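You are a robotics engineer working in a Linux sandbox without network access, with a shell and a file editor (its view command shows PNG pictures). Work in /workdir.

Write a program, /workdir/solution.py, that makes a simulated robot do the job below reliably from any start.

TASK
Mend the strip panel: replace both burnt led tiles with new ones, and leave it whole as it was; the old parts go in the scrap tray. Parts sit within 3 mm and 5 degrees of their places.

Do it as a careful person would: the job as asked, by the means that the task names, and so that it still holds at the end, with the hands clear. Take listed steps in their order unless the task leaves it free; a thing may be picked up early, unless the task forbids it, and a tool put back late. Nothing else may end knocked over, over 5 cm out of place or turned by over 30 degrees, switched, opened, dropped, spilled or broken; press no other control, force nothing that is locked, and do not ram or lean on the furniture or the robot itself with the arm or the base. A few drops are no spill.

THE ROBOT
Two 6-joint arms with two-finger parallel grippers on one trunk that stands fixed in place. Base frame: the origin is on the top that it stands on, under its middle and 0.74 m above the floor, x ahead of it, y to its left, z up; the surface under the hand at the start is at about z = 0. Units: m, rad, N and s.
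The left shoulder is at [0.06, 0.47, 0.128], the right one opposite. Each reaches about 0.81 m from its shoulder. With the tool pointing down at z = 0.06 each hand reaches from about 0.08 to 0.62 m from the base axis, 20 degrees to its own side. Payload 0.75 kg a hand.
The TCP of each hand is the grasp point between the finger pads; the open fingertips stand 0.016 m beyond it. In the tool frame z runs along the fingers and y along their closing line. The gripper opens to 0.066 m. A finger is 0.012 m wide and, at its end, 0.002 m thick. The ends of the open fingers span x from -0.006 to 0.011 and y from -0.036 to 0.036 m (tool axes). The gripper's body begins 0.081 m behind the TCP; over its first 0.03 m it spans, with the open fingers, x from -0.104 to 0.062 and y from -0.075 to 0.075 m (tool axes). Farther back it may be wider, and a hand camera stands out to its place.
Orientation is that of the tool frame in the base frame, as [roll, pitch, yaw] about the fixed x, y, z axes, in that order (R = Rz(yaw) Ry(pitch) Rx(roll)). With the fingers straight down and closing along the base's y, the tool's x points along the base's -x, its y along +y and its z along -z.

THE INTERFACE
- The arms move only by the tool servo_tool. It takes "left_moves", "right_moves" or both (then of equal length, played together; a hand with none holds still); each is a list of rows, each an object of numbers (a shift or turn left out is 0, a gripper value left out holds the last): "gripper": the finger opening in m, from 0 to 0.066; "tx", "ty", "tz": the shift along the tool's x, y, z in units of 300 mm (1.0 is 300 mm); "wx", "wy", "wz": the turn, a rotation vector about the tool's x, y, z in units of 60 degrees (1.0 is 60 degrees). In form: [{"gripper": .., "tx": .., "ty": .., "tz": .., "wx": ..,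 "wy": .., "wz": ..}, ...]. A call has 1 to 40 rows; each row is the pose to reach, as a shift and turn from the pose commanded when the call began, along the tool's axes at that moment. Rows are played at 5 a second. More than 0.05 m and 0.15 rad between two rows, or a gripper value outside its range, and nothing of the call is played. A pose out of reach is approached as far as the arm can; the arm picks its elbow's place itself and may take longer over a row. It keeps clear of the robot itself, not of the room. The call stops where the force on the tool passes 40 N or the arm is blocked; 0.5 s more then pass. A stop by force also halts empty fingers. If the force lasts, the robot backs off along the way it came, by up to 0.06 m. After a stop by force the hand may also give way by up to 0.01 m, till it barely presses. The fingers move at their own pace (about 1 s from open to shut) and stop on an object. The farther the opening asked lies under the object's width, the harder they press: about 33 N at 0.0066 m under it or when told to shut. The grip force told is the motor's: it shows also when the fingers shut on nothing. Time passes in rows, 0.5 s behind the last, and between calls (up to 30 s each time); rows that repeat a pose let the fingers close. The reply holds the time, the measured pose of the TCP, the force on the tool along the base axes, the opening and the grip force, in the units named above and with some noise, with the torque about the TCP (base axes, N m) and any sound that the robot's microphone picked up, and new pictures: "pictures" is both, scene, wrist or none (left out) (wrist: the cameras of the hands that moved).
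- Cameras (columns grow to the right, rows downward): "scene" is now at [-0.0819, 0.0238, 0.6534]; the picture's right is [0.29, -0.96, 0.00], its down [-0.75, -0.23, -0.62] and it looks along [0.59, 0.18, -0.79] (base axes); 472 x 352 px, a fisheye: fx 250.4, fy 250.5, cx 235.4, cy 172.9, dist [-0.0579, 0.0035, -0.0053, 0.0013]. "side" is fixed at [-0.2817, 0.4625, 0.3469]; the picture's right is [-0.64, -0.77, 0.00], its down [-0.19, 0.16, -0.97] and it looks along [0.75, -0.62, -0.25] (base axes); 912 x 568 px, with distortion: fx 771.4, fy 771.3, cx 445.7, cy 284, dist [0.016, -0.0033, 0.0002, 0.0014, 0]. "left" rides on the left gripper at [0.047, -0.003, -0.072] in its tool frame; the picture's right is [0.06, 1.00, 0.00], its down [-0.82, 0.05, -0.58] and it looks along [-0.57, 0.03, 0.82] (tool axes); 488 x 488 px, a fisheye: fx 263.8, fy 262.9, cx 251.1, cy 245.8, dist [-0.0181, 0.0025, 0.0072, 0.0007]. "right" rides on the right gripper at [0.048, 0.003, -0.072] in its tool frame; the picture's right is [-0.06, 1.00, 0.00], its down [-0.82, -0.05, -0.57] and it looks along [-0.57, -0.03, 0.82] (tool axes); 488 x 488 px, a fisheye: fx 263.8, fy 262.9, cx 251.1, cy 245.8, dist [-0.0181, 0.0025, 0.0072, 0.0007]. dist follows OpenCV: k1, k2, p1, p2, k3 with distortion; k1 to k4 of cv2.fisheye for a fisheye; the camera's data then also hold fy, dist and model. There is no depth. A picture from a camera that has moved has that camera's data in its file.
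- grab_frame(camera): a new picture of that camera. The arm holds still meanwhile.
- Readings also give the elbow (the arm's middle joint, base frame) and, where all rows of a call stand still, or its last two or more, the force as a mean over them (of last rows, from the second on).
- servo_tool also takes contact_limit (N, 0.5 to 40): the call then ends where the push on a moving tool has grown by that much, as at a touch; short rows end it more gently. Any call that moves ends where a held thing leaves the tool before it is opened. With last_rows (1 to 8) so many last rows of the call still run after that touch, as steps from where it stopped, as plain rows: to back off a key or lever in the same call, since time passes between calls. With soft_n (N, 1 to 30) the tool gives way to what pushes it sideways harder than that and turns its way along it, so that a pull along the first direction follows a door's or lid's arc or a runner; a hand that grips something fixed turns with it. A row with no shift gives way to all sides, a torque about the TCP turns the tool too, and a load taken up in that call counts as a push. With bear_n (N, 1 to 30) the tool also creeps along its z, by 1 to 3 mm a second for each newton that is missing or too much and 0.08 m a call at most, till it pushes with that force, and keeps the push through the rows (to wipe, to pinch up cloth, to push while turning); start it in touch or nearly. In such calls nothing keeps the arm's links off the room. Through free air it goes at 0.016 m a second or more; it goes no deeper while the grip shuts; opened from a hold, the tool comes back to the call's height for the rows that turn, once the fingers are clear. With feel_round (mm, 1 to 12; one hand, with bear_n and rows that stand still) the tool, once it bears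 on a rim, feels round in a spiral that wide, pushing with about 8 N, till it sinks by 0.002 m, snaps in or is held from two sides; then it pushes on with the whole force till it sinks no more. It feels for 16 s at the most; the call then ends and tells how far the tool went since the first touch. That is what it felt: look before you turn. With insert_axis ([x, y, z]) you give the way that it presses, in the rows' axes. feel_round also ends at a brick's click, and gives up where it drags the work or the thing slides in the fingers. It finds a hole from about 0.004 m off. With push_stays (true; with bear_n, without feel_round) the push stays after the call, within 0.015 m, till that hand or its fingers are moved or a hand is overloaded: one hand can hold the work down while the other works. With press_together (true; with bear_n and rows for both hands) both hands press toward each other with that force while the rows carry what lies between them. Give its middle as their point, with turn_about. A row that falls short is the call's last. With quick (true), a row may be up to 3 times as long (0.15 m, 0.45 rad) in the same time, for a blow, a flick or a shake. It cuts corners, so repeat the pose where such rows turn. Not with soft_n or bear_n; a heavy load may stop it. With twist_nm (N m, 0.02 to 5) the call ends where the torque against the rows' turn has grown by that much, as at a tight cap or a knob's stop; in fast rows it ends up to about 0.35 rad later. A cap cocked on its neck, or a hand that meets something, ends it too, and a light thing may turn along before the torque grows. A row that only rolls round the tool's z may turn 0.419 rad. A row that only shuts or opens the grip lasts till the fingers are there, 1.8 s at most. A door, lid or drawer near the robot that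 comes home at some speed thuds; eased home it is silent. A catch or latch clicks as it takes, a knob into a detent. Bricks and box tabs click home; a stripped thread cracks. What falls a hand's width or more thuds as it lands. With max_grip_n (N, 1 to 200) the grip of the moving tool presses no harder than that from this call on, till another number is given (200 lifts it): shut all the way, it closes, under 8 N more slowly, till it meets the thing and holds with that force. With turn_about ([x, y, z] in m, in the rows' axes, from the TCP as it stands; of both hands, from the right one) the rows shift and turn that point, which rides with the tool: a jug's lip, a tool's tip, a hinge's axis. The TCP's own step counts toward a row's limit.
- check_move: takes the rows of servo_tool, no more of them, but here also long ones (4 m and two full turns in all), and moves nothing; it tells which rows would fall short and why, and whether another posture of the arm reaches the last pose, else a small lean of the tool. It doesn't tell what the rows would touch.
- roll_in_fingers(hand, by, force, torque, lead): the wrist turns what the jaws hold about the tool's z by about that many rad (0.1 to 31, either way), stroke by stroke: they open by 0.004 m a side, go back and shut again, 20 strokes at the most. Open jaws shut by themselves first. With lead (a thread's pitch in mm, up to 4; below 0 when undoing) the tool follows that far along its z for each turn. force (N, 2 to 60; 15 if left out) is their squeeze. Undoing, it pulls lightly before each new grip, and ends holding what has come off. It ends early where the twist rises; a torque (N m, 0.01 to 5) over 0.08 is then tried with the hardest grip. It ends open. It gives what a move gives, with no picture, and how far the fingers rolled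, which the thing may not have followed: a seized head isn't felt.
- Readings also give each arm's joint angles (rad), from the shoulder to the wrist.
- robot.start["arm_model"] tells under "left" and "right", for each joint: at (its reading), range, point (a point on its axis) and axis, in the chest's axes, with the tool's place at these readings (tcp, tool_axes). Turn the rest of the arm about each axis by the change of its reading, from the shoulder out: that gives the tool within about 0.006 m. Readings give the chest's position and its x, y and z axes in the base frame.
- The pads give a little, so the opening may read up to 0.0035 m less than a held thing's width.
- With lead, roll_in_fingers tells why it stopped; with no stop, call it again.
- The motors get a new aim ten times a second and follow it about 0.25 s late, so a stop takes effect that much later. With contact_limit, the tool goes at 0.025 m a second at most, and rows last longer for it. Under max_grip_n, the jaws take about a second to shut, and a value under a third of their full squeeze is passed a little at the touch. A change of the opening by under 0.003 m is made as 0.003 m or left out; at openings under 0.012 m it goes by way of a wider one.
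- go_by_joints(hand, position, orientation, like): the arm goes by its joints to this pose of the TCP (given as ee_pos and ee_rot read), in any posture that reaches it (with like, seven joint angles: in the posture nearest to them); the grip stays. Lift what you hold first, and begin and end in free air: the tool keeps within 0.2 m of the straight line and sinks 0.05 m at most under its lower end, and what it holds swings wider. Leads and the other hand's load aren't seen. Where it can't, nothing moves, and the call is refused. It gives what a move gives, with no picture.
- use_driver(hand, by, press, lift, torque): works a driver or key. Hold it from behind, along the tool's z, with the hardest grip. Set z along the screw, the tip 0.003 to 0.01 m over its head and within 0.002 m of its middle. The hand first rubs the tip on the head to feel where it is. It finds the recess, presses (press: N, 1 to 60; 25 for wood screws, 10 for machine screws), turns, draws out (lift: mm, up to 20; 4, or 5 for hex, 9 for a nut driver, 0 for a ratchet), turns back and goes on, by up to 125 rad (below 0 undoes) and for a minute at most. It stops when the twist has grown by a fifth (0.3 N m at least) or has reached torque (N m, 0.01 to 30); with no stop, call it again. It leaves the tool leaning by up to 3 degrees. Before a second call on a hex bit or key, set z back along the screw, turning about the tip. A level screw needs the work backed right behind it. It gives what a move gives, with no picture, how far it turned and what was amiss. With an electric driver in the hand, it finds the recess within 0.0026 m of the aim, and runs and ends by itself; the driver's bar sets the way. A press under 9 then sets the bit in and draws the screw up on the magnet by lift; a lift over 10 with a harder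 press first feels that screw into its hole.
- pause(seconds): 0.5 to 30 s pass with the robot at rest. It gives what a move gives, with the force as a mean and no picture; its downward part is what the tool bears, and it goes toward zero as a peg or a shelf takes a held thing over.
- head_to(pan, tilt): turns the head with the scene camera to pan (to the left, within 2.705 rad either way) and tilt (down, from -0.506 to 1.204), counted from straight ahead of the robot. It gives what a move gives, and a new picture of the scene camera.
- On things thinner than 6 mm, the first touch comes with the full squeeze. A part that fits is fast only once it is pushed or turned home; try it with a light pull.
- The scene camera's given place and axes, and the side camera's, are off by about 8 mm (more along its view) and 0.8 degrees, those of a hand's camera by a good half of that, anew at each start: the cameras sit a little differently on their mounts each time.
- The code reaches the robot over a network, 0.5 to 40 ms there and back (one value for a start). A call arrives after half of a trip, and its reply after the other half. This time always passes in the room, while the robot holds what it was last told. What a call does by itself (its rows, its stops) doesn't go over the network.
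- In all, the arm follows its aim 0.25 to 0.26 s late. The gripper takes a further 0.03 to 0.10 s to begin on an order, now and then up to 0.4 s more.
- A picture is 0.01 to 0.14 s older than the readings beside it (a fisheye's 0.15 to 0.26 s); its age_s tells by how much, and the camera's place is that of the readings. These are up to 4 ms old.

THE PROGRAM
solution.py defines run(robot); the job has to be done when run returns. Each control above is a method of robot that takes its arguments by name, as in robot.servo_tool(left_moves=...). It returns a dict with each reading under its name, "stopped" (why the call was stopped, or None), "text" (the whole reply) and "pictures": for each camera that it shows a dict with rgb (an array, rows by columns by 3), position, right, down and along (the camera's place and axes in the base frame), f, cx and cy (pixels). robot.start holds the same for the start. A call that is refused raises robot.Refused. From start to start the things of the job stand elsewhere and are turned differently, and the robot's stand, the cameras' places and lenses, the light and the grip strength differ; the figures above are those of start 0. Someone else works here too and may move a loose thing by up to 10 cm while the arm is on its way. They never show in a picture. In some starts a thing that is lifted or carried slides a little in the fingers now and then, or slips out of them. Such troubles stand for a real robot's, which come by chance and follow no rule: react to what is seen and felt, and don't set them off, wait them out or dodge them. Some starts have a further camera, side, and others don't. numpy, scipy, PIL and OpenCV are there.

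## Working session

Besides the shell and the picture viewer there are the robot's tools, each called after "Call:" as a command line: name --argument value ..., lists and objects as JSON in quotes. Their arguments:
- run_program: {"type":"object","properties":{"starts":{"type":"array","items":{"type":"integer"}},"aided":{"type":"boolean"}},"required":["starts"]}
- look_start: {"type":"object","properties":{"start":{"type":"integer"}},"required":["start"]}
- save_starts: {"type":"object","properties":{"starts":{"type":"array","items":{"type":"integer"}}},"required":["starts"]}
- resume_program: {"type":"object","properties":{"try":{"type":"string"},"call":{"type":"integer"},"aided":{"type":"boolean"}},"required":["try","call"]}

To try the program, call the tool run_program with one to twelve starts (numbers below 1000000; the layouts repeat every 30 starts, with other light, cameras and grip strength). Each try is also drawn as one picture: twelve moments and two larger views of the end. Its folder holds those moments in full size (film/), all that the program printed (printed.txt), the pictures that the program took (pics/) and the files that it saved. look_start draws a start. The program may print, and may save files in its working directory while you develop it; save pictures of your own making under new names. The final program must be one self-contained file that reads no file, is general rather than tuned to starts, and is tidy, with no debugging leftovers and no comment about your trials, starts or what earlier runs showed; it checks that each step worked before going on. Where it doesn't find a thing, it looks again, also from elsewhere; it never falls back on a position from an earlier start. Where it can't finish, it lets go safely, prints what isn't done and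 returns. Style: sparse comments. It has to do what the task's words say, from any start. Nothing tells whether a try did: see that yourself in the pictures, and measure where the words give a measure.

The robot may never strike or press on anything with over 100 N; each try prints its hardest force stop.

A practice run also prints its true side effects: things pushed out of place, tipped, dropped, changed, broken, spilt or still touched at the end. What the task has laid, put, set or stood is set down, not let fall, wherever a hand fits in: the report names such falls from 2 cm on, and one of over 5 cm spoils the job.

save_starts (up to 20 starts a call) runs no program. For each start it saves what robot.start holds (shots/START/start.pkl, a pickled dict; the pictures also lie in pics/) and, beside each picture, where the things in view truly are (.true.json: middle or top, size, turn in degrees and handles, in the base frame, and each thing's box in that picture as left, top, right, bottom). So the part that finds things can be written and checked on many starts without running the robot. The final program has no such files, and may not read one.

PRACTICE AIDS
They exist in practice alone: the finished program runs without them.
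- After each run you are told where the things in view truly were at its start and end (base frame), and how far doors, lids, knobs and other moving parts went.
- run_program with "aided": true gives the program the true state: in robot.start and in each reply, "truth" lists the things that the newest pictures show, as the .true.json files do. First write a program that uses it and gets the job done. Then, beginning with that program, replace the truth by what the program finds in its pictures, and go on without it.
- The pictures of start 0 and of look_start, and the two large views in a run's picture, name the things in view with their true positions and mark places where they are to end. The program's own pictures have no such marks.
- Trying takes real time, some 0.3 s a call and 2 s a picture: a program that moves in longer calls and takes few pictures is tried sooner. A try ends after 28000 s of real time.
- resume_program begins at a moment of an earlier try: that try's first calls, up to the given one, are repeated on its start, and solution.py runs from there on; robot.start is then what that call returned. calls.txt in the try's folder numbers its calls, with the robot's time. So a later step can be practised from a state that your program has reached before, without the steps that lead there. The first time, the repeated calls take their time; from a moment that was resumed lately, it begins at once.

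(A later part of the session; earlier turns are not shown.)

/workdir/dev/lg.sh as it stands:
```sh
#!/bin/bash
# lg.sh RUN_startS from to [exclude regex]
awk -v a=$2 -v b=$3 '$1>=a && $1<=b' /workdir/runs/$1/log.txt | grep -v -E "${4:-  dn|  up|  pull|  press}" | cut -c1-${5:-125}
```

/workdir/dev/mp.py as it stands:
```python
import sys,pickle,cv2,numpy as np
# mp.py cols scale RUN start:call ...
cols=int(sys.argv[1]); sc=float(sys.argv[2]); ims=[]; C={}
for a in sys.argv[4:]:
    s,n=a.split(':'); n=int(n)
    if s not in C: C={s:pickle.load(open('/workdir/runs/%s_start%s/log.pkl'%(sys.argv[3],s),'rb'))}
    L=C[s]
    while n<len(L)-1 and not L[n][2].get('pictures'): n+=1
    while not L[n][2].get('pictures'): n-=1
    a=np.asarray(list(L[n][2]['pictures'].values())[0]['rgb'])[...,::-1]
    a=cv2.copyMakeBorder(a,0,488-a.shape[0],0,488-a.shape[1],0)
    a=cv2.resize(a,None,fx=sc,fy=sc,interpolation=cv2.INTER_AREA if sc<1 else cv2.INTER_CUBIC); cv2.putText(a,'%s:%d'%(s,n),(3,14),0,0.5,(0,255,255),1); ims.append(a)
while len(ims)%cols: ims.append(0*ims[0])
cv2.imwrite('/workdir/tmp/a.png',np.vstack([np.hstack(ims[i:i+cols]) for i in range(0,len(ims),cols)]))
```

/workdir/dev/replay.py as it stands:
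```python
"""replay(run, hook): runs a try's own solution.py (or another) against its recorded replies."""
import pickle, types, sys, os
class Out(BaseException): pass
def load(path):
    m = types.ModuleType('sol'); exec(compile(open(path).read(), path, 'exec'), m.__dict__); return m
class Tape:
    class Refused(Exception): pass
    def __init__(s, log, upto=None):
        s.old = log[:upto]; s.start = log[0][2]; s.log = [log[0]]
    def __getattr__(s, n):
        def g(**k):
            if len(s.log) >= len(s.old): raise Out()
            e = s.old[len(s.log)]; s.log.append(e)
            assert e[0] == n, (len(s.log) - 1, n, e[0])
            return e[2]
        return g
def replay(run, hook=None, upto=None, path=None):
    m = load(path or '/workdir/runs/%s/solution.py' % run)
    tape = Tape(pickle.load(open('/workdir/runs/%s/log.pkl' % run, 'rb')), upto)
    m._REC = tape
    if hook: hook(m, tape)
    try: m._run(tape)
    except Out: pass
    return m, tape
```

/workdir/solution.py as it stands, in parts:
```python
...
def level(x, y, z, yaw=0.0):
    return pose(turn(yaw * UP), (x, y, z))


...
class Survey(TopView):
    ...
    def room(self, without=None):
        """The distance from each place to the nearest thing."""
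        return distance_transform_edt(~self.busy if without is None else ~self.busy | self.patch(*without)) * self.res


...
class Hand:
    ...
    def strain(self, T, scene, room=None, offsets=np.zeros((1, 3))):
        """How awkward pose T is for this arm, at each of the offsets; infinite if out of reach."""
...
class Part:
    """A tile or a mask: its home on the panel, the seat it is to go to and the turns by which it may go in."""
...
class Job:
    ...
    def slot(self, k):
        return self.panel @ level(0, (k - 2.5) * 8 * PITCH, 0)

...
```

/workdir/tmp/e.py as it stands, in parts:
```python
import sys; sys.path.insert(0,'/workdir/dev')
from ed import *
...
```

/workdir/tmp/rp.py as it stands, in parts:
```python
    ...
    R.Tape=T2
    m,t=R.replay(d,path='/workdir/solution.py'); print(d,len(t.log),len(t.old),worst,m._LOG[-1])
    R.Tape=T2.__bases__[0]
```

```bash
cd /workdir; grep -h ">>" runs/025*/log.txt | sed 's/^ *[0-9]* *//' | sort | uniq -c | sort -rn | head -5; cat > tmp/reach.py <<'E'
import sys; sys.path.insert(0,'/workdir/dev')
import replay as R, numpy as np
box={}
def hook(m,tape):
    f=m.Job.handle
    def g(self,*a): box['j']=self; raise R.Out()
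    m.Job.handle=g
m,t=R.replay(sys.argv[1],hook,path='/workdir/solution.py'); j=box['j']; m.log=lambda *a:None
part=m.Part(m.TILE,j.slot(0),False)
xs=np.arange(0.0,0.62,0.03); ys=np.arange(0.5,-0.51,-0.05)
P=np.array([(x,y,0) for x in xs for y in ys]); room=j.scene.room()*0+1
worst=np.zeros(len(P))
for yaw in np.radians([0,22,45,67]):
    c=np.min([h.strain(m.level(0,0,m.LOOSE_Z,yaw)@G,j.scene,room,P) for h in j.hands for G in part.grasps],0)
    worst=np.maximum(worst,c)
W=worst.reshape(len(xs),len(ys))
print('     '+' '.join('%3d'%round(y*100) for y in ys))
for x,w in list(zip(xs,W))[::-1]: print('%.2f '%x+' '.join('  -' if not np.isfinite(v) else '%3d'%min(v,999) for v in w))
E
python3 tmp/reach.py 025_start934; python3 dev/mp.py 2 1.3 025 934:1 19037:1
```

```text
     48 >> heard: snap
     48 >> heard: pop
      50  45  40  35  30  25  20  15  10   5   0  -5 -10 -15 -20 -25 -30 -35 -40 -45 -50
0.60   1   0   1   1   4  38  46  49  58   -   -   -   -  43  41  39   4   1   0   0   0
0.57   0   0   0   0   2  12  22  45  56   -   -   -  48  38  26  11   2   0   0   0   0
0.54   0   0   0   0   0   7  17  32  48  47   -  45  41  28  15   5   0   0   0   0   0
0.51   0   0   0   0   0   2   6  12  13  25   -  24  22  10   4   1   0   0   0   0   0
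0.48   0   0   0   0   0   1   1   3   5   8  10   7   5   2   1   0   0   0   0   0   0
0.45   0   0   0   0   0   0   0   0   1   2   5   2   1   0   0   0   0   0   0   0   0
0.42   0   0   0   0   0   0   0   0   0   1   3   1   0   0   0   0   0   0   0   0   0
0.39   0   0   0   0   0   0   0   0   0   0   2   0   0   0   0   0   0   0   0   0   0
0.36   0   0   0   0   0   0   0   0   0   0   1   0   0   0   0   0   0   0   0   0   0
0.33   0   0   0   0   0   0   0   0   0   0   1   0   0   0   0   0   0   0   0   0   0
0.30   0   0   0   0   0   0   0   0   0   0   0   0   0   0   0   0   0   0   0   0   0
0.27   2   2   2   0   0   0   0   0   0   0   0   0   0   0   0   0   0   0   2   2   2
0.24   4   5   4   2   0   0   0   0   0   0   0   0   0   0   0   0   0   2   3   5   5
0.21   8   9   7   4   1   0   0   0   0   0   0   0   0   0   0   0   0   3   6   9  12
0.18  25  20  14   6   2   0   0   0   0   0   0   0   0   0   0   0   2   5  11  28  33
0.15   -   -   -   8   3   0   0   0   0   0   0   0   0   0   0   0   2   7   -   -   -
0.12   -   -   -  18   4   0   0   0   0   2   2   2   0   0   0   0   3  12   -   -   -
0.09   -   -   -  16   5   1   0   0   1   3   4   3   3   0   0   0   4  11   -   -   -
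0.06   -   -   -  21   5   1   0   0   1   4   3   4   4   0   0   0   3  13   -   -   -
0.03   -   -   -  18   4   0   0   0   2   7   6   6   5   0   0   0   3  12   -   -   -
0.00   -   -   -  11   3   0   0   0   3   6   8   6   5   0   0   0   2   6  34   -   -
```

View /workdir/tmp/a.png

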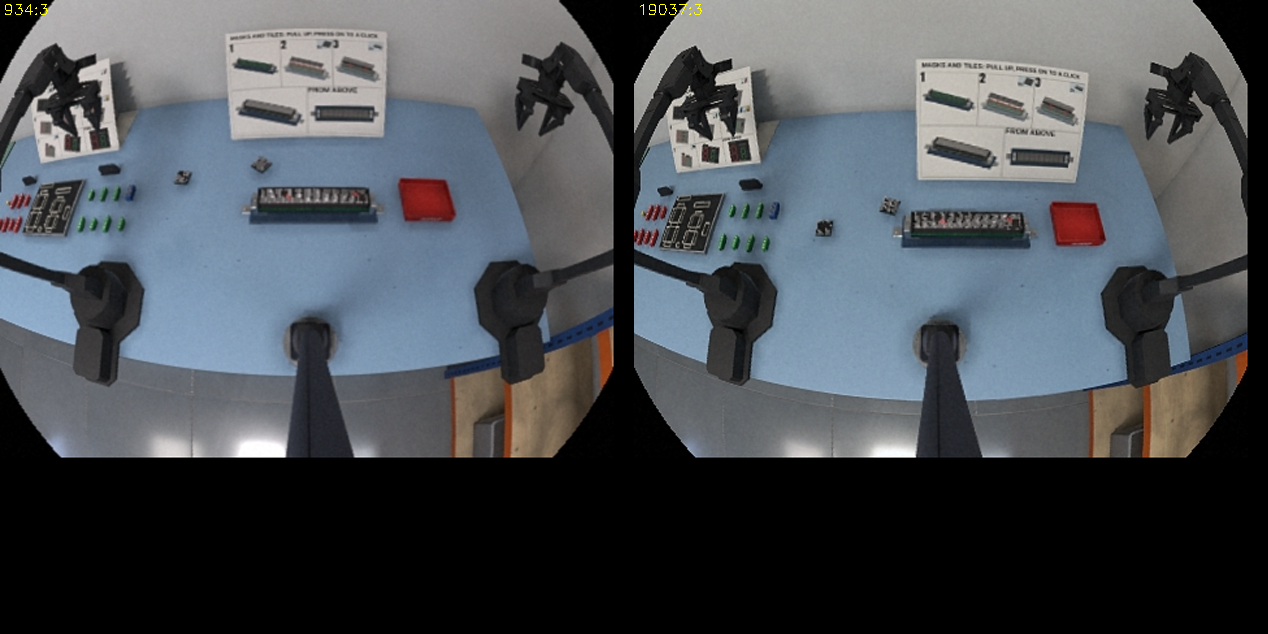

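Call:
run_program --starts '[698745,213648,73221,411093,1115,781,624037,494,720,160366,262241,1105]'

```text
start 698745: the program ran to its end; ended at 514 s after 495 calls; force stops 2, the hardest at 43 N; side effects: none; picture: runs/026_start698745/film.png
truly, at the start (base frame, m): led tile middle [0.31, 0.086, 0.044], turned -90.0 degrees; led tile middle [0.38, 0.238, 0.008], turned -96.0 degrees; led tile middle [0.31, 0.009, 0.044], turned -90.0 degrees; led tile middle [0.31, -0.029, 0.044], turned -90.0 degrees; led tile middle [0.31, -0.068, 0.044], turned -90.0 degrees; led tile middle [0.386, 0.138, 0.008], turned 53.0 degrees; louvred mask middle [0.31, 0.048, 0.046], turned -90.0 degrees; louvred mask middle [0.31, -0.068, 0.046], turned -90.0 degrees; burnt led tile middle [0.31, 0.048, 0.044], turned -90.0 degrees; burnt led tile middle [0.31, -0.106, 0.044], turned -90.0 degrees; scrap tray inside top [0.33, -0.285, 0.004], turned -90.0 degrees; leaflet middle [0.564, 0.081, 0.133], turned -98.0 degrees; scrap tray middle [0.33, -0.285, 0.013], turned -90.0 degrees; blue driver middle [0.36, 0.475, 0.01], turned -89.0 degrees
truly, at the end (base frame, m): led tile middle [0.31, 0.086, 0.044], turned -90.0 degrees; led tile middle [0.31, -0.106, 0.044], turned 90.0 degrees; led tile middle [0.31, 0.009, 0.044], turned -90.0 degrees; led tile middle [0.31, -0.029, 0.044], turned -90.0 degrees; led tile middle [0.31, -0.068, 0.044], turned -90.0 degrees; led tile middle [0.31, 0.048, 0.044], turned -90.0 degrees; louvred mask middle [0.31, 0.048, 0.046], turned -90.0 degrees; louvred mask middle [0.31, -0.068, 0.046], turned -90.0 degrees; burnt led tile middle [0.329, -0.314, 0.012], turned -89.0 degrees; burnt led tile middle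 [0.328, -0.256, 0.012], turned -90.0 degrees; scrap tray inside top [0.33, -0.285, 0.004], turned -90.0 degrees; blue driver middle [0.36, 0.475, 0.01], turned -89.0 degrees; long green bar middle [0.362, 0.525, 0.009], turned -88.0 degrees; short green bar middle [0.265, 0.475, 0.009], turned -2.0 degrees; long green bar middle [0.265, 0.525, 0.009], turned -94.0 degrees; long green bar middle [0.362, 0.575, 0.009], turned -91.0 degrees
 []
DONE [] real 1368 s

start 213648: the program ran to its end; ended at 467 s after 456 calls; force stops 0; side effects: none; picture: runs/026_start213648/film.png
truly, at the start (base frame, m): led tile middle [0.31, 0.086, 0.044], turned -90.0 degrees; led tile middle [0.163, -0.084, 0.008], turned -100.0 degrees; led tile middle [0.31, 0.009, 0.044], turned -90.0 degrees; led tile middle [0.31, -0.029, 0.044], turned -90.0 degrees; led tile middle [0.31, -0.068, 0.044], turned -90.0 degrees; led tile middle [0.285, 0.226, 0.008], turned 54.0 degrees; louvred mask middle [0.31, 0.048, 0.046], turned -90.0 degrees; louvred mask middle [0.31, -0.068, 0.046], turned -90.0 degrees; burnt led tile middle [0.31, 0.048, 0.044], turned -90.0 degrees; burnt led tile middle [0.31, -0.106, 0.044], turned -90.0 degrees; scrap tray inside top [0.33, -0.285, 0.004], turned -90.0 degrees; scrap tray middle [0.33, -0.285, 0.013], turned -90.0 degrees; leaflet middle [0.534, -0.083, 0.133], turned -94.0 degrees; blue driver middle [0.36, 0.475, 0.01], turned -89.0 degrees; short green bar middle [0.265, 0.475, 0.009], turned -2.0 degrees
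truly, at the end (base frame, m): led tile middle [0.31, 0.086, 0.044], turned -90.0 degrees; led tile middle [0.31, -0.106, 0.044], turned -90.0 degrees; led tile middle [0.31, 0.009, 0.044], turned -90.0 degrees; led tile middle [0.31, -0.029, 0.044], turned -90.0 degrees; led tile middle [0.31, -0.068, 0.044], turned -90.0 degrees; led tile middle [0.31, 0.048, 0.044], turned 90.0 degrees; louvred mask middle [0.31, 0.048, 0.046], turned -90.0 degrees; louvred mask middle [0.31, -0.068, 0.046], turned -90.0 degrees; burnt led tile middle [0.329, -0.315, 0.012], turned -90.0 degrees; burnt led tile middle [0.328, -0.256, 0.012], turned -90.0 degrees; scrap tray inside top [0.33, -0.285, 0.004], turned -90.0 degrees; blue driver middle [0.36, 0.475, 0.01], turned -89.0 degrees; long green bar middle [0.362, 0.525, 0.009], turned -88.0 degrees; short green bar middle [0.265, 0.475, 0.009], turned -2.0 degrees; long green bar middle [0.265, 0.525, 0.009], turned -94.0 degrees; long green bar middle [0.362, 0.575, 0.009], turned -91.0 degrees
 []
DONE [] real 1208 s

start 73221: the program ran to its end; ended at 454 s after 426 calls; force stops 0; side effects: none; picture: runs/026_start73221/film.png
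truly, at the start (base frame, m): led tile middle [0.31, 0.086, 0.044], turned -90.0 degrees; led tile middle [0.22, 0.193, 0.008], turned -128.0 degrees; led tile middle [0.31, 0.009, 0.044], turned -90.0 degrees; led tile middle [0.31, -0.029, 0.044], turned -90.0 degrees; led tile middle [0.31, -0.068, 0.044], turned -90.0 degrees; led tile middle [0.187, 0.034, 0.008], turned -178.0 degrees; louvred mask middle [0.31, 0.048, 0.046], turned -90.0 degrees; louvred mask middle [0.31, -0.068, 0.046], turned -90.0 degrees; burnt led tile middle [0.31, 0.048, 0.044], turned -90.0 degrees; burnt led tile middle [0.31, -0.106, 0.044], turned -90.0 degrees; scrap tray inside top [0.33, -0.285, 0.004], turned -90.0 degrees; scrap tray middle [0.33, -0.285, 0.013], turned -90.0 degrees; leaflet middle [0.529, -0.116, 0.133], turned -81.0 degrees
truly, at the end (base frame, m): led tile middle [0.31, 0.086, 0.044], turned -90.0 degrees; led tile middle [0.31, 0.048, 0.044], turned -90.0 degrees; led tile middle [0.31, 0.009, 0.044], turned -90.0 degrees; led tile middle [0.31, -0.029, 0.044], turned -90.0 degrees; led tile middle [0.31, -0.068, 0.044], turned -90.0 degrees; led tile middle [0.31, -0.106, 0.044], turned 90.0 degrees; louvred mask middle [0.31, 0.048, 0.046], turned -90.0 degrees; louvred mask middle [0.31, -0.068, 0.046], turned -90.0 degrees; burnt led tile middle [0.33, -0.315, 0.012], turned -90.0 degrees; burnt led tile middle [0.329, -0.256, 0.012], turned -90.0 degrees; scrap tray inside top [0.33, -0.285, 0.004], turned -90.0 degrees; blue driver middle [0.36, 0.475, 0.01], turned -89.0 degrees; long green bar middle [0.362, 0.525, 0.009], turned -88.0 degrees; short green bar middle [0.265, 0.475, 0.009], turned -2.0 degrees; long green bar middle [0.265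, 0.525, 0.009], turned -94.0 degrees; long green bar middle [0.362, 0.575, 0.009], turned -91.0 degrees
 []
DONE ['116 fit the part is gone'] real 1081 s

start 411093: the program ran to its end; ended at 755 s after 716 calls; force stops 0; side effects: none; picture: runs/026_start411093/film.png
truly, at the start (base frame, m): led tile middle [0.31, 0.036, 0.044], turned -90.0 degrees; led tile middle [0.392, 0.075, 0.008], turned -153.0 degrees; led tile middle [0.31, -0.041, 0.044], turned -90.0 degrees; led tile middle [0.31, -0.079, 0.044], turned -90.0 degrees; led tile middle [0.31, -0.118, 0.044], turned -90.0 degrees; led tile middle [0.152, 0.231, 0.008], turned -34.0 degrees; louvred mask middle [0.31, -0.002, 0.046], turned -90.0 degrees; louvred mask middle [0.31, -0.118, 0.046], turned -90.0 degrees; burnt led tile middle [0.31, -0.002, 0.044], turned -90.0 degrees; burnt led tile middle [0.31, -0.156, 0.044], turned -90.0 degrees; scrap tray inside top [0.33, -0.335, 0.004], turned -90.0 degrees; scrap tray middle [0.33, -0.335, 0.013], turned -90.0 degrees; leaflet middle [0.57, -0.062, 0.133], turned -89.0 degrees
truly, at the end (base frame, m): led tile middle [0.31, 0.036, 0.044], turned -90.0 degrees; led tile middle [0.31, -0.002, 0.044], turned 90.0 degrees; led tile middle [0.31, -0.041, 0.044], turned -90.0 degrees; led tile middle [0.31, -0.079, 0.044], turned -90.0 degrees; led tile middle [0.31, -0.118, 0.044], turned -90.0 degrees; led tile middle [0.31, -0.156, 0.044], turned 90.0 degrees; louvred mask middle [0.31, -0.002, 0.046], turned -90.0 degrees; louvred mask middle [0.31, -0.118, 0.046], turned -90.0 degrees; burnt led tile middle [0.331, -0.364, 0.012], turned -90.0 degrees; burnt led tile middle [0.328, -0.308, 0.012],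 turned -90.0 degrees; scrap tray inside top [0.33, -0.335, 0.004], turned -90.0 degrees; long green bar middle [0.362, 0.475, 0.009], turned -88.0 degrees; blue driver middle [0.36, 0.425, 0.01], turned -89.0 degrees; long green bar middle [0.362, 0.525, 0.009], turned -91.0 degrees; long green bar middle [0.265, 0.475, 0.009], turned -94.0 degrees; short green bar middle [0.265, 0.425, 0.009], turned -2.0 degrees
 []
DONE ['195 fit the plug is crosswise to its socket', '464 fit the plug is crosswise to its socket', '542 fit the plug is crosswise to its socket'] real 1923 s

start 1115: the program ran to its end; ended at 604 s after 588 calls; force stops 0; side effects: none; picture: runs/026_start1115/film.png
truly, at the start (base frame, m): led tile middle [0.31, 0.086, 0.044], turned -90.0 degrees; led tile middle [0.416, -0.022, 0.008], turned -93.0 degrees; led tile middle [0.31, 0.009, 0.044], turned -90.0 degrees; led tile middle [0.31, -0.029, 0.044], turned -90.0 degrees; led tile middle [0.31, -0.068, 0.044], turned -90.0 degrees; led tile middle [0.214, 0.015, 0.008], turned -166.0 degrees; louvred mask middle [0.31, 0.048, 0.046], turned -90.0 degrees; louvred mask middle [0.31, -0.068, 0.046], turned -90.0 degrees; burnt led tile middle [0.31, 0.048, 0.044], turned -90.0 degrees; burnt led tile middle [0.31, -0.106, 0.044], turned -90.0 degrees; scrap tray inside top [0.33, -0.285, 0.004], turned -90.0 degrees; scrap tray middle [0.33, -0.285, 0.013], turned -90.0 degrees; leaflet middle [0.609, -0.018, 0.133], turned -100.0 degrees; blue driver middle [0.36, 0.475, 0.01], turned -89.0 degrees; short green bar middle [0.265, 0.475, 0.009], turned -2.0 degrees
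truly, at the end (base frame, m): led tile middle [0.31, 0.086, 0.044], turned -90.0 degrees; led tile middle [0.31, 0.048, 0.044], turned -90.0 degrees; led tile middle [0.31, 0.009, 0.044], turned -90.0 degrees; led tile middle [0.31, -0.029, 0.044], turned -90.0 degrees; led tile middle [0.31, -0.068, 0.044], turned -90.0 degrees; led tile middle [0.31, -0.106, 0.044], turned 90.0 degrees; louvred mask middle [0.31, 0.048, 0.046], turned -90.0 degrees; louvred mask middle [0.31, -0.068, 0.046], turned -90.0 degrees; burnt led tile middle [0.331, -0.316, 0.012], turned -90.0 degrees; burnt led tile middle [0.329, -0.258, 0.012], turned -90.0 degrees; scrap tray inside top [0.33, -0.285, 0.004], turned -90.0 degrees; blue driver middle [0.36, 0.475, 0.01], turned -89.0 degrees; long green bar middle [0.362, 0.525, 0.009], turned -88.0 degrees; short green bar middle [0.265, 0.475, 0.009], turned -2.0 degrees; long green bar middle [0.265, 0.525, 0.009], turned -93.0 degrees; long green bar middle [0.362, 0.575, 0.009], turned -91.0 degrees
 []
DONE ['382 fit the plug is crosswise to its socket', '420 fit the fingers did not close on the part', '474 fit the plug is crosswise to its socket'] real 1535 s

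start 781: the program ran to its end; ended at 542 s after 510 calls; force stops 0; side effects: none; picture: runs/026_start781/film.png
truly, at the start (base frame, m): led tile middle [0.31, 0.086, 0.044], turned -90.0 degrees; led tile middle [0.278, 0.251, 0.008], turned 147.0 degrees; led tile middle [0.31, 0.009, 0.044], turned -90.0 degrees; led tile middle [0.31, -0.029, 0.044], turned -90.0 degrees; led tile middle [0.31, -0.068, 0.044], turned -90.0 degrees; led tile middle [0.412, 0.014, 0.008], turned 42.0 degrees; louvred mask middle [0.31, 0.048, 0.046], turned -90.0 degrees; louvred mask middle [0.31, -0.068, 0.046], turned -90.0 degrees; burnt led tile middle [0.31, 0.048, 0.044], turned -90.0 degrees; burnt led tile middle [0.31, -0.106, 0.044], turned -90.0 degrees; scrap tray inside top [0.33, -0.285, 0.004], turned -90.0 degrees; leaflet middle [0.565, 0.124, 0.133], turned -87.0 degrees; scrap tray middle [0.33, -0.285, 0.013], turned -90.0 degrees; blue driver middle [0.36, 0.475, 0.01], turned -89.0 degrees
truly, at the end (base frame, m): led tile middle [0.31, 0.086, 0.044], turned -90.0 degrees; led tile middle [0.31, -0.106, 0.044], turned -90.0 degrees; led tile middle [0.31, 0.009, 0.044], turned -90.0 degrees; led tile middle [0.31, -0.029, 0.044], turned -90.0 degrees; led tile middle [0.31, -0.068, 0.044], turned -90.0 degrees; led tile middle [0.31, 0.048, 0.044], turned 90.0 degrees; louvred mask middle [0.31, 0.048, 0.046], turned -90.0 degrees; louvred mask middle [0.31, -0.068, 0.046], turned -90.0 degrees; burnt led tile middle [0.331, -0.313, 0.012], turned -90.0 degrees; burnt led tile middle [0.33, -0.257, 0.012], turned -90.0 degrees; scrap tray inside top [0.33, -0.285, 0.004], turned -90.0 degrees; blue driver middle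 [0.36, 0.475, 0.01], turned -89.0 degrees; long green bar middle [0.362, 0.525, 0.009], turned -88.0 degrees; short green bar middle [0.265, 0.475, 0.009], turned -2.0 degrees; long green bar middle [0.265, 0.525, 0.009], turned -94.0 degrees; long green bar middle [0.362, 0.575, 0.009], turned -91.0 degrees
 []
DONE ['195 fit the plug is crosswise to its socket'] real 1428 s

start 624037: the program ran to its end; ended at 548 s after 508 calls; force stops 0; side effects: none; picture: runs/026_start624037/film.png
truly, at the start (base frame, m): led tile middle [0.31, 0.086, 0.044], turned -90.0 degrees; led tile middle [0.266, 0.286, 0.008], turned 163.0 degrees; led tile middle [0.31, 0.009, 0.044], turned -90.0 degrees; led tile middle [0.31, -0.029, 0.044], turned -90.0 degrees; led tile middle [0.31, -0.068, 0.044], turned -90.0 degrees; led tile middle [0.136, 0.161, 0.008], turned 133.0 degrees; louvred mask middle [0.31, 0.048, 0.046], turned -90.0 degrees; louvred mask middle [0.31, -0.068, 0.046], turned -90.0 degrees; burnt led tile middle [0.31, 0.048, 0.044], turned -90.0 degrees; burnt led tile middle [0.31, -0.106, 0.044], turned -90.0 degrees; scrap tray inside top [0.33, -0.285, 0.004], turned -90.0 degrees; scrap tray middle [0.33, -0.285, 0.013], turned -90.0 degrees; leaflet middle [0.581, -0.076, 0.133], turned -77.0 degrees; blue driver middle [0.36, 0.475, 0.01], turned -89.0 degrees; short green bar middle [0.265, 0.475, 0.009], turned -2.0 degrees
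truly, at the end (base frame, m): led tile middle [0.31, 0.086, 0.044], turned -90.0 degrees; led tile middle [0.31, 0.048, 0.044], turned 90.0 degrees; led tile middle [0.31, 0.009, 0.044], turned -90.0 degrees; led tile middle [0.31, -0.029, 0.044], turned -90.0 degrees; led tile middle [0.31, -0.068, 0.044], turned -90.0 degrees; led tile middle [0.31, -0.106, 0.044], turned -90.0 degrees; louvred mask middle [0.31, 0.048, 0.046], turned -90.0 degrees; louvred mask middle [0.31, -0.068, 0.046], turned -90.0 degrees; burnt led tile middle [0.329, -0.317, 0.012], turned -90.0 degrees; burnt led tile middle [0.33, -0.258, 0.012], turned -90.0 degrees; scrap tray inside top [0.33, -0.285, 0.004], turned -90.0 degrees; blue driver middle [0.36, 0.475, 0.01], turned -89.0 degrees; long green bar middle [0.362, 0.525, 0.009], turned -88.0 degrees; short green bar middle [0.265, 0.475, 0.009], turned -2.0 degrees; long green bar middle [0.265, 0.525, 0.009], turned -94.0 degrees; long green bar middle [0.362, 0.575, 0.009], turned -91.0 degrees
 []
DONE ['128 fit the fingers did not close on the part', '391 fit the plug is crosswise to its socket'] real 1454 s

start 494: the program ran to its end; ended at 429 s after 417 calls; force stops 0; side effects: none; picture: runs/026_start494/film.png
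truly, at the start (base frame, m): led tile middle [0.31, 0.086, 0.044], turned -90.0 degrees; led tile middle [0.3, 0.287, 0.008], turned 125.0 degrees; led tile middle [0.31, 0.009, 0.044], turned -90.0 degrees; led tile middle [0.31, -0.029, 0.044], turned -90.0 degrees; led tile middle [0.31, -0.068, 0.044], turned -90.0 degrees; led tile middle [0.388, -0.044, 0.008], turned -25.0 degrees; louvred mask middle [0.31, 0.048, 0.046], turned -90.0 degrees; louvred mask middle [0.31, -0.068, 0.046], turned -90.0 degrees; burnt led tile middle [0.31, 0.048, 0.044], turned -90.0 degrees; burnt led tile middle [0.31, -0.106, 0.044], turned -90.0 degrees; scrap tray inside top [0.33, -0.285, 0.004], turned -90.0 degrees; scrap tray middle [0.33, -0.285, 0.013], turned -90.0 degrees; leaflet middle [0.59, 0.108, 0.133], turned -96.0 degrees
truly, at the end (base frame, m): led tile middle [0.31, 0.086, 0.044], turned -90.0 degrees; led tile middle [0.31, 0.048, 0.044], turned 90.0 degrees; led tile middle [0.31, 0.009, 0.044], turned -90.0 degrees; led tile middle [0.31, -0.029, 0.044], turned -90.0 degrees; led tile middle [0.31, -0.068, 0.044], turned -90.0 degrees; led tile middle [0.31, -0.106, 0.044], turned -90.0 degrees; louvred mask middle [0.31, 0.048, 0.046], turned -90.0 degrees; louvred mask middle [0.31, -0.068, 0.046], turned -90.0 degrees; burnt led tile middle [0.328, -0.321, 0.012], turned -86.0 degrees; burnt led tile middle [0.329, -0.261, 0.012], turned -90.0 degrees; scrap tray inside top [0.33, -0.285, 0.004], turned -90.0 degrees; blue driver middle [0.36, 0.475, 0.01], turned -89.0 degrees; long green bar middle [0.362, 0.525, 0.009], turned -88.0 degrees; short green bar middle [0.265, 0.475, 0.009], turned -2.0 degrees; long green bar middle [0.265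, 0.525, 0.009], turned -94.0 degrees; long green bar middle [0.362, 0.575, 0.009], turned -91.0 degrees
 []
DONE [] real 1071 s

start 720: the program ran to its end; ended at 541 s after 542 calls; force stops 0; side effects: none; picture: runs/026_start720/film.png
truly, at the start (base frame, m): led tile middle [0.31, 0.086, 0.044], turned -90.0 degrees; led tile middle [0.439, -0.013, 0.008], turned -6.0 degrees; led tile middle [0.31, 0.009, 0.044], turned -90.0 degrees; led tile middle [0.31, -0.029, 0.044], turned -90.0 degrees; led tile middle [0.31, -0.068, 0.044], turned -90.0 degrees; led tile middle [0.158, 0.007, 0.008], turned -18.0 degrees; louvred mask middle [0.31, 0.048, 0.046], turned -90.0 degrees; louvred mask middle [0.31, -0.068, 0.046], turned -90.0 degrees; burnt led tile middle [0.31, 0.048, 0.044], turned -90.0 degrees; burnt led tile middle [0.31, -0.106, 0.044], turned -90.0 degrees; scrap tray inside top [0.33, -0.285, 0.004], turned -90.0 degrees; scrap tray middle [0.33, -0.285, 0.013], turned -90.0 degrees; leaflet middle [0.623, 0.054, 0.133], turned -85.0 degrees; blue driver middle [0.36, 0.475, 0.01], turned -89.0 degrees; short green bar middle [0.265, 0.475, 0.009], turned -2.0 degrees
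truly, at the end (base frame, m): led tile middle [0.31, 0.086, 0.044], turned -90.0 degrees; led tile middle [0.31, 0.048, 0.044], turned -90.0 degrees; led tile middle [0.31, 0.009, 0.044], turned -90.0 degrees; led tile middle [0.31, -0.029, 0.044], turned -90.0 degrees; led tile middle [0.31, -0.068, 0.044], turned -90.0 degrees; led tile middle [0.31, -0.106, 0.044], turned 90.0 degrees; louvred mask middle [0.31, 0.048, 0.046], turned -90.0 degrees; louvred mask middle [0.31, -0.068, 0.046], turned -90.0 degrees; burnt led tile middle [0.329, -0.318, 0.012], turned -90.0 degrees; burnt led tile middle [0.328, -0.26, 0.012], turned -90.0 degrees; scrap tray inside top [0.33, -0.285, 0.004], turned -90.0 degrees; blue driver middle [0.36, 0.475, 0.01], turned -89.0 degrees; long green bar middle [0.362, 0.525, 0.009], turned -88.0 degrees; short green bar middle [0.265, 0.475, 0.009], turned -2.0 degrees; long green bar middle [0.265, 0.525, 0.009], turned -94.0 degrees; long green bar middle [0.362, 0.575, 0.009], turned -91.0 degrees
 []
DONE ['412 fit the plug is crosswise to its socket'] real 1394 s

start 160366: the program ran to its end; ended at 508 s after 472 calls; force stops 0; side effects: none; picture: runs/026_start160366/film.png
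truly, at the start (base frame, m): led tile middle [0.26, 0.036, 0.044], turned -90.0 degrees; led tile middle [0.11, 0.055, 0.008], turned 163.0 degrees; led tile middle [0.26, -0.041, 0.044], turned -90.0 degrees; led tile middle [0.26, -0.079, 0.044], turned -90.0 degrees; led tile middle [0.26, -0.118, 0.044], turned -90.0 degrees; led tile middle [0.16, -0.021, 0.008], turned -155.0 degrees; louvred mask middle [0.26, -0.002, 0.046], turned -90.0 degrees; louvred mask middle [0.26, -0.118, 0.046], turned -90.0 degrees; burnt led tile middle [0.26, -0.002, 0.044], turned -90.0 degrees; burnt led tile middle [0.26, -0.156, 0.044], turned -90.0 degrees; scrap tray inside top [0.28, -0.335, 0.004], turned -90.0 degrees; leaflet middle [0.499, 0.072, 0.133], turned -101.0 degrees; scrap tray middle [0.28, -0.335, 0.013], turned -90.0 degrees
truly, at the end (base frame, m): led tile middle [0.26, 0.036, 0.044], turned -90.0 degrees; led tile middle [0.26, -0.002, 0.044], turned -90.0 degrees; led tile middle [0.26, -0.041, 0.044], turned -90.0 degrees; led tile middle [0.26, -0.079, 0.044], turned -90.0 degrees; led tile middle [0.26, -0.118, 0.044], turned -90.0 degrees; led tile middle [0.26, -0.156, 0.044], turned -90.0 degrees; louvred mask middle [0.26, -0.002, 0.046], turned -90.0 degrees; louvred mask middle [0.26, -0.118, 0.046], turned -90.0 degrees; burnt led tile middle [0.28, -0.365, 0.012], turned -90.0 degrees; burnt led tile middle [0.281, -0.307, 0.012], turned -90.0 degrees; scrap tray inside top [0.281, -0.335, 0.004], turned -90.0 degrees; long green bar middle [0.312, 0.475, 0.009], turned -88.0 degrees; blue driver middle [0.31, 0.425, 0.01], turned -89.0 degrees; long green bar middle [0.312, 0.525, 0.009], turned -91.0 degrees; black visor middle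 [0.395, 0.535, 0.021], turned -88.0 degrees; long green bar middle [0.215, 0.475, 0.009], turned -94.0 degrees
 []
DONE ['161 fit the plug is crosswise to its socket'] real 1270 s

start 262241: the program ran to its end; ended at 577 s after 548 calls; force stops 0; side effects: none; picture: runs/026_start262241/film.png
truly, at the start (base frame, m): led tile middle [0.26, -0.014, 0.044], turned -90.0 degrees; led tile middle [0.101, -0.076, 0.008], turned 133.0 degrees; led tile middle [0.26, -0.091, 0.044], turned -90.0 degrees; led tile middle [0.26, -0.129, 0.044], turned -90.0 degrees; led tile middle [0.26, -0.168, 0.044], turned -90.0 degrees; led tile middle [0.397, -0.075, 0.008], turned -121.0 degrees; louvred mask middle [0.26, -0.052, 0.046], turned -90.0 degrees; louvred mask middle [0.26, -0.168, 0.046], turned -90.0 degrees; burnt led tile middle [0.26, -0.052, 0.044], turned -90.0 degrees; burnt led tile middle [0.26, -0.206, 0.044], turned -90.0 degrees; scrap tray inside top [0.28, -0.385, 0.004], turned -90.0 degrees; black visor middle [0.395, 0.485, 0.021], turned -88.0 degrees; long green bar middle [0.312, 0.475, 0.009], turned -91.0 degrees; long green bar middle [0.312, 0.425, 0.009], turned -88.0 degrees; short green bar middle [0.312, 0.525, 0.009], turned 2.0 degrees; blue driver middle [0.31, 0.375, 0.01], turned -89.0 degrees
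truly, at the end (base frame, m): led tile middle [0.26, -0.014, 0.044], turned -90.0 degrees; led tile middle [0.26, -0.206, 0.044], turned 90.0 degrees; led tile middle [0.26, -0.091, 0.044], turned -90.0 degrees; led tile middle [0.26, -0.129, 0.044], turned -90.0 degrees; led tile middle [0.26, -0.168, 0.044], turned -90.0 degrees; led tile middle [0.26, -0.052, 0.044], turned -90.0 degrees; louvred mask middle [0.26, -0.052, 0.046], turned -90.0 degrees; louvred mask middle [0.26, -0.168, 0.046], turned -90.0 degrees; burnt led tile middle [0.278, -0.399, 0.012], turned -90.0 degrees; burnt led tile middle [0.281, -0.357, 0.012], turned -90.0 degrees; scrap tray inside top [0.281, -0.385, 0.004], turned -90.0 degrees; black visor middle [0.395, 0.485, 0.021], turned -88.0 degrees; long green bar middle [0.312, 0.475, 0.009], turned -91.0 degrees; long green bar middle [0.312, 0.425, 0.009], turned -88.0 degrees; short green bar middle [0.312, 0.525, 0.009], turned 2.0 degrees; blue driver middle [0.31, 0.375, 0.01], turned -89.0 degrees
 []
DONE ['151 fit the plug is crosswise to its socket', '434 fit the plug is crosswise to its socket'] real 1487 s

start 1105: the program ran to its end; ended at 461 s after 422 calls; force stops 0; side effects: none; picture: runs/026_start1105/film.png
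truly, at the start (base frame, m): led tile middle [0.31, 0.086, 0.044], turned -90.0 degrees; led tile middle [0.457, 0.025, 0.008], turned -28.0 degrees; led tile middle [0.31, 0.009, 0.044], turned -90.0 degrees; led tile middle [0.31, -0.029, 0.044], turned -90.0 degrees; led tile middle [0.31, -0.068, 0.044], turned -90.0 degrees; led tile middle [0.413, -0.05, 0.008], turned 110.0 degrees; louvred mask middle [0.31, 0.048, 0.046], turned -90.0 degrees; louvred mask middle [0.31, -0.068, 0.046], turned -90.0 degrees; burnt led tile middle [0.31, 0.048, 0.044], turned -90.0 degrees; burnt led tile middle [0.31, -0.106, 0.044], turned -90.0 degrees; scrap tray inside top [0.33, -0.285, 0.004], turned -90.0 degrees; scrap tray middle [0.33, -0.285, 0.013], turned -90.0 degrees; leaflet middle [0.608, 0.127, 0.133], turned -88.0 degrees
truly, at the end (base frame, m): led tile middle [0.31, 0.086, 0.044], turned -90.0 degrees; led tile middle [0.31, 0.048, 0.044], turned -90.0 degrees; led tile middle [0.31, 0.009, 0.044], turned -90.0 degrees; led tile middle [0.31, -0.029, 0.044], turned -90.0 degrees; led tile middle [0.31, -0.068, 0.044], turned -90.0 degrees; led tile middle [0.31, -0.106, 0.044], turned -90.0 degrees; louvred mask middle [0.31, 0.048, 0.046], turned -90.0 degrees; louvred mask middle [0.31, -0.068, 0.046], turned -90.0 degrees; burnt led tile middle [0.33, -0.315, 0.012], turned -90.0 degrees; burnt led tile middle [0.331, -0.257, 0.012], turned -90.0 degrees; scrap tray inside top [0.33, -0.285, 0.004], turned -90.0 degrees; blue driver middle [0.36, 0.475, 0.01], turned -89.0 degrees; long green bar middle [0.362, 0.525, 0.009], turned -88.0 degrees; short green bar middle [0.265, 0.475, 0.009], turned -2.0 degrees; long green bar middle [0.265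, 0.525, 0.009], turned -94.0 degrees; long green bar middle [0.362, 0.575, 0.009], turned -91.0 degrees
 []
DONE ['117 fit the part is gone'] real 1147 s
```

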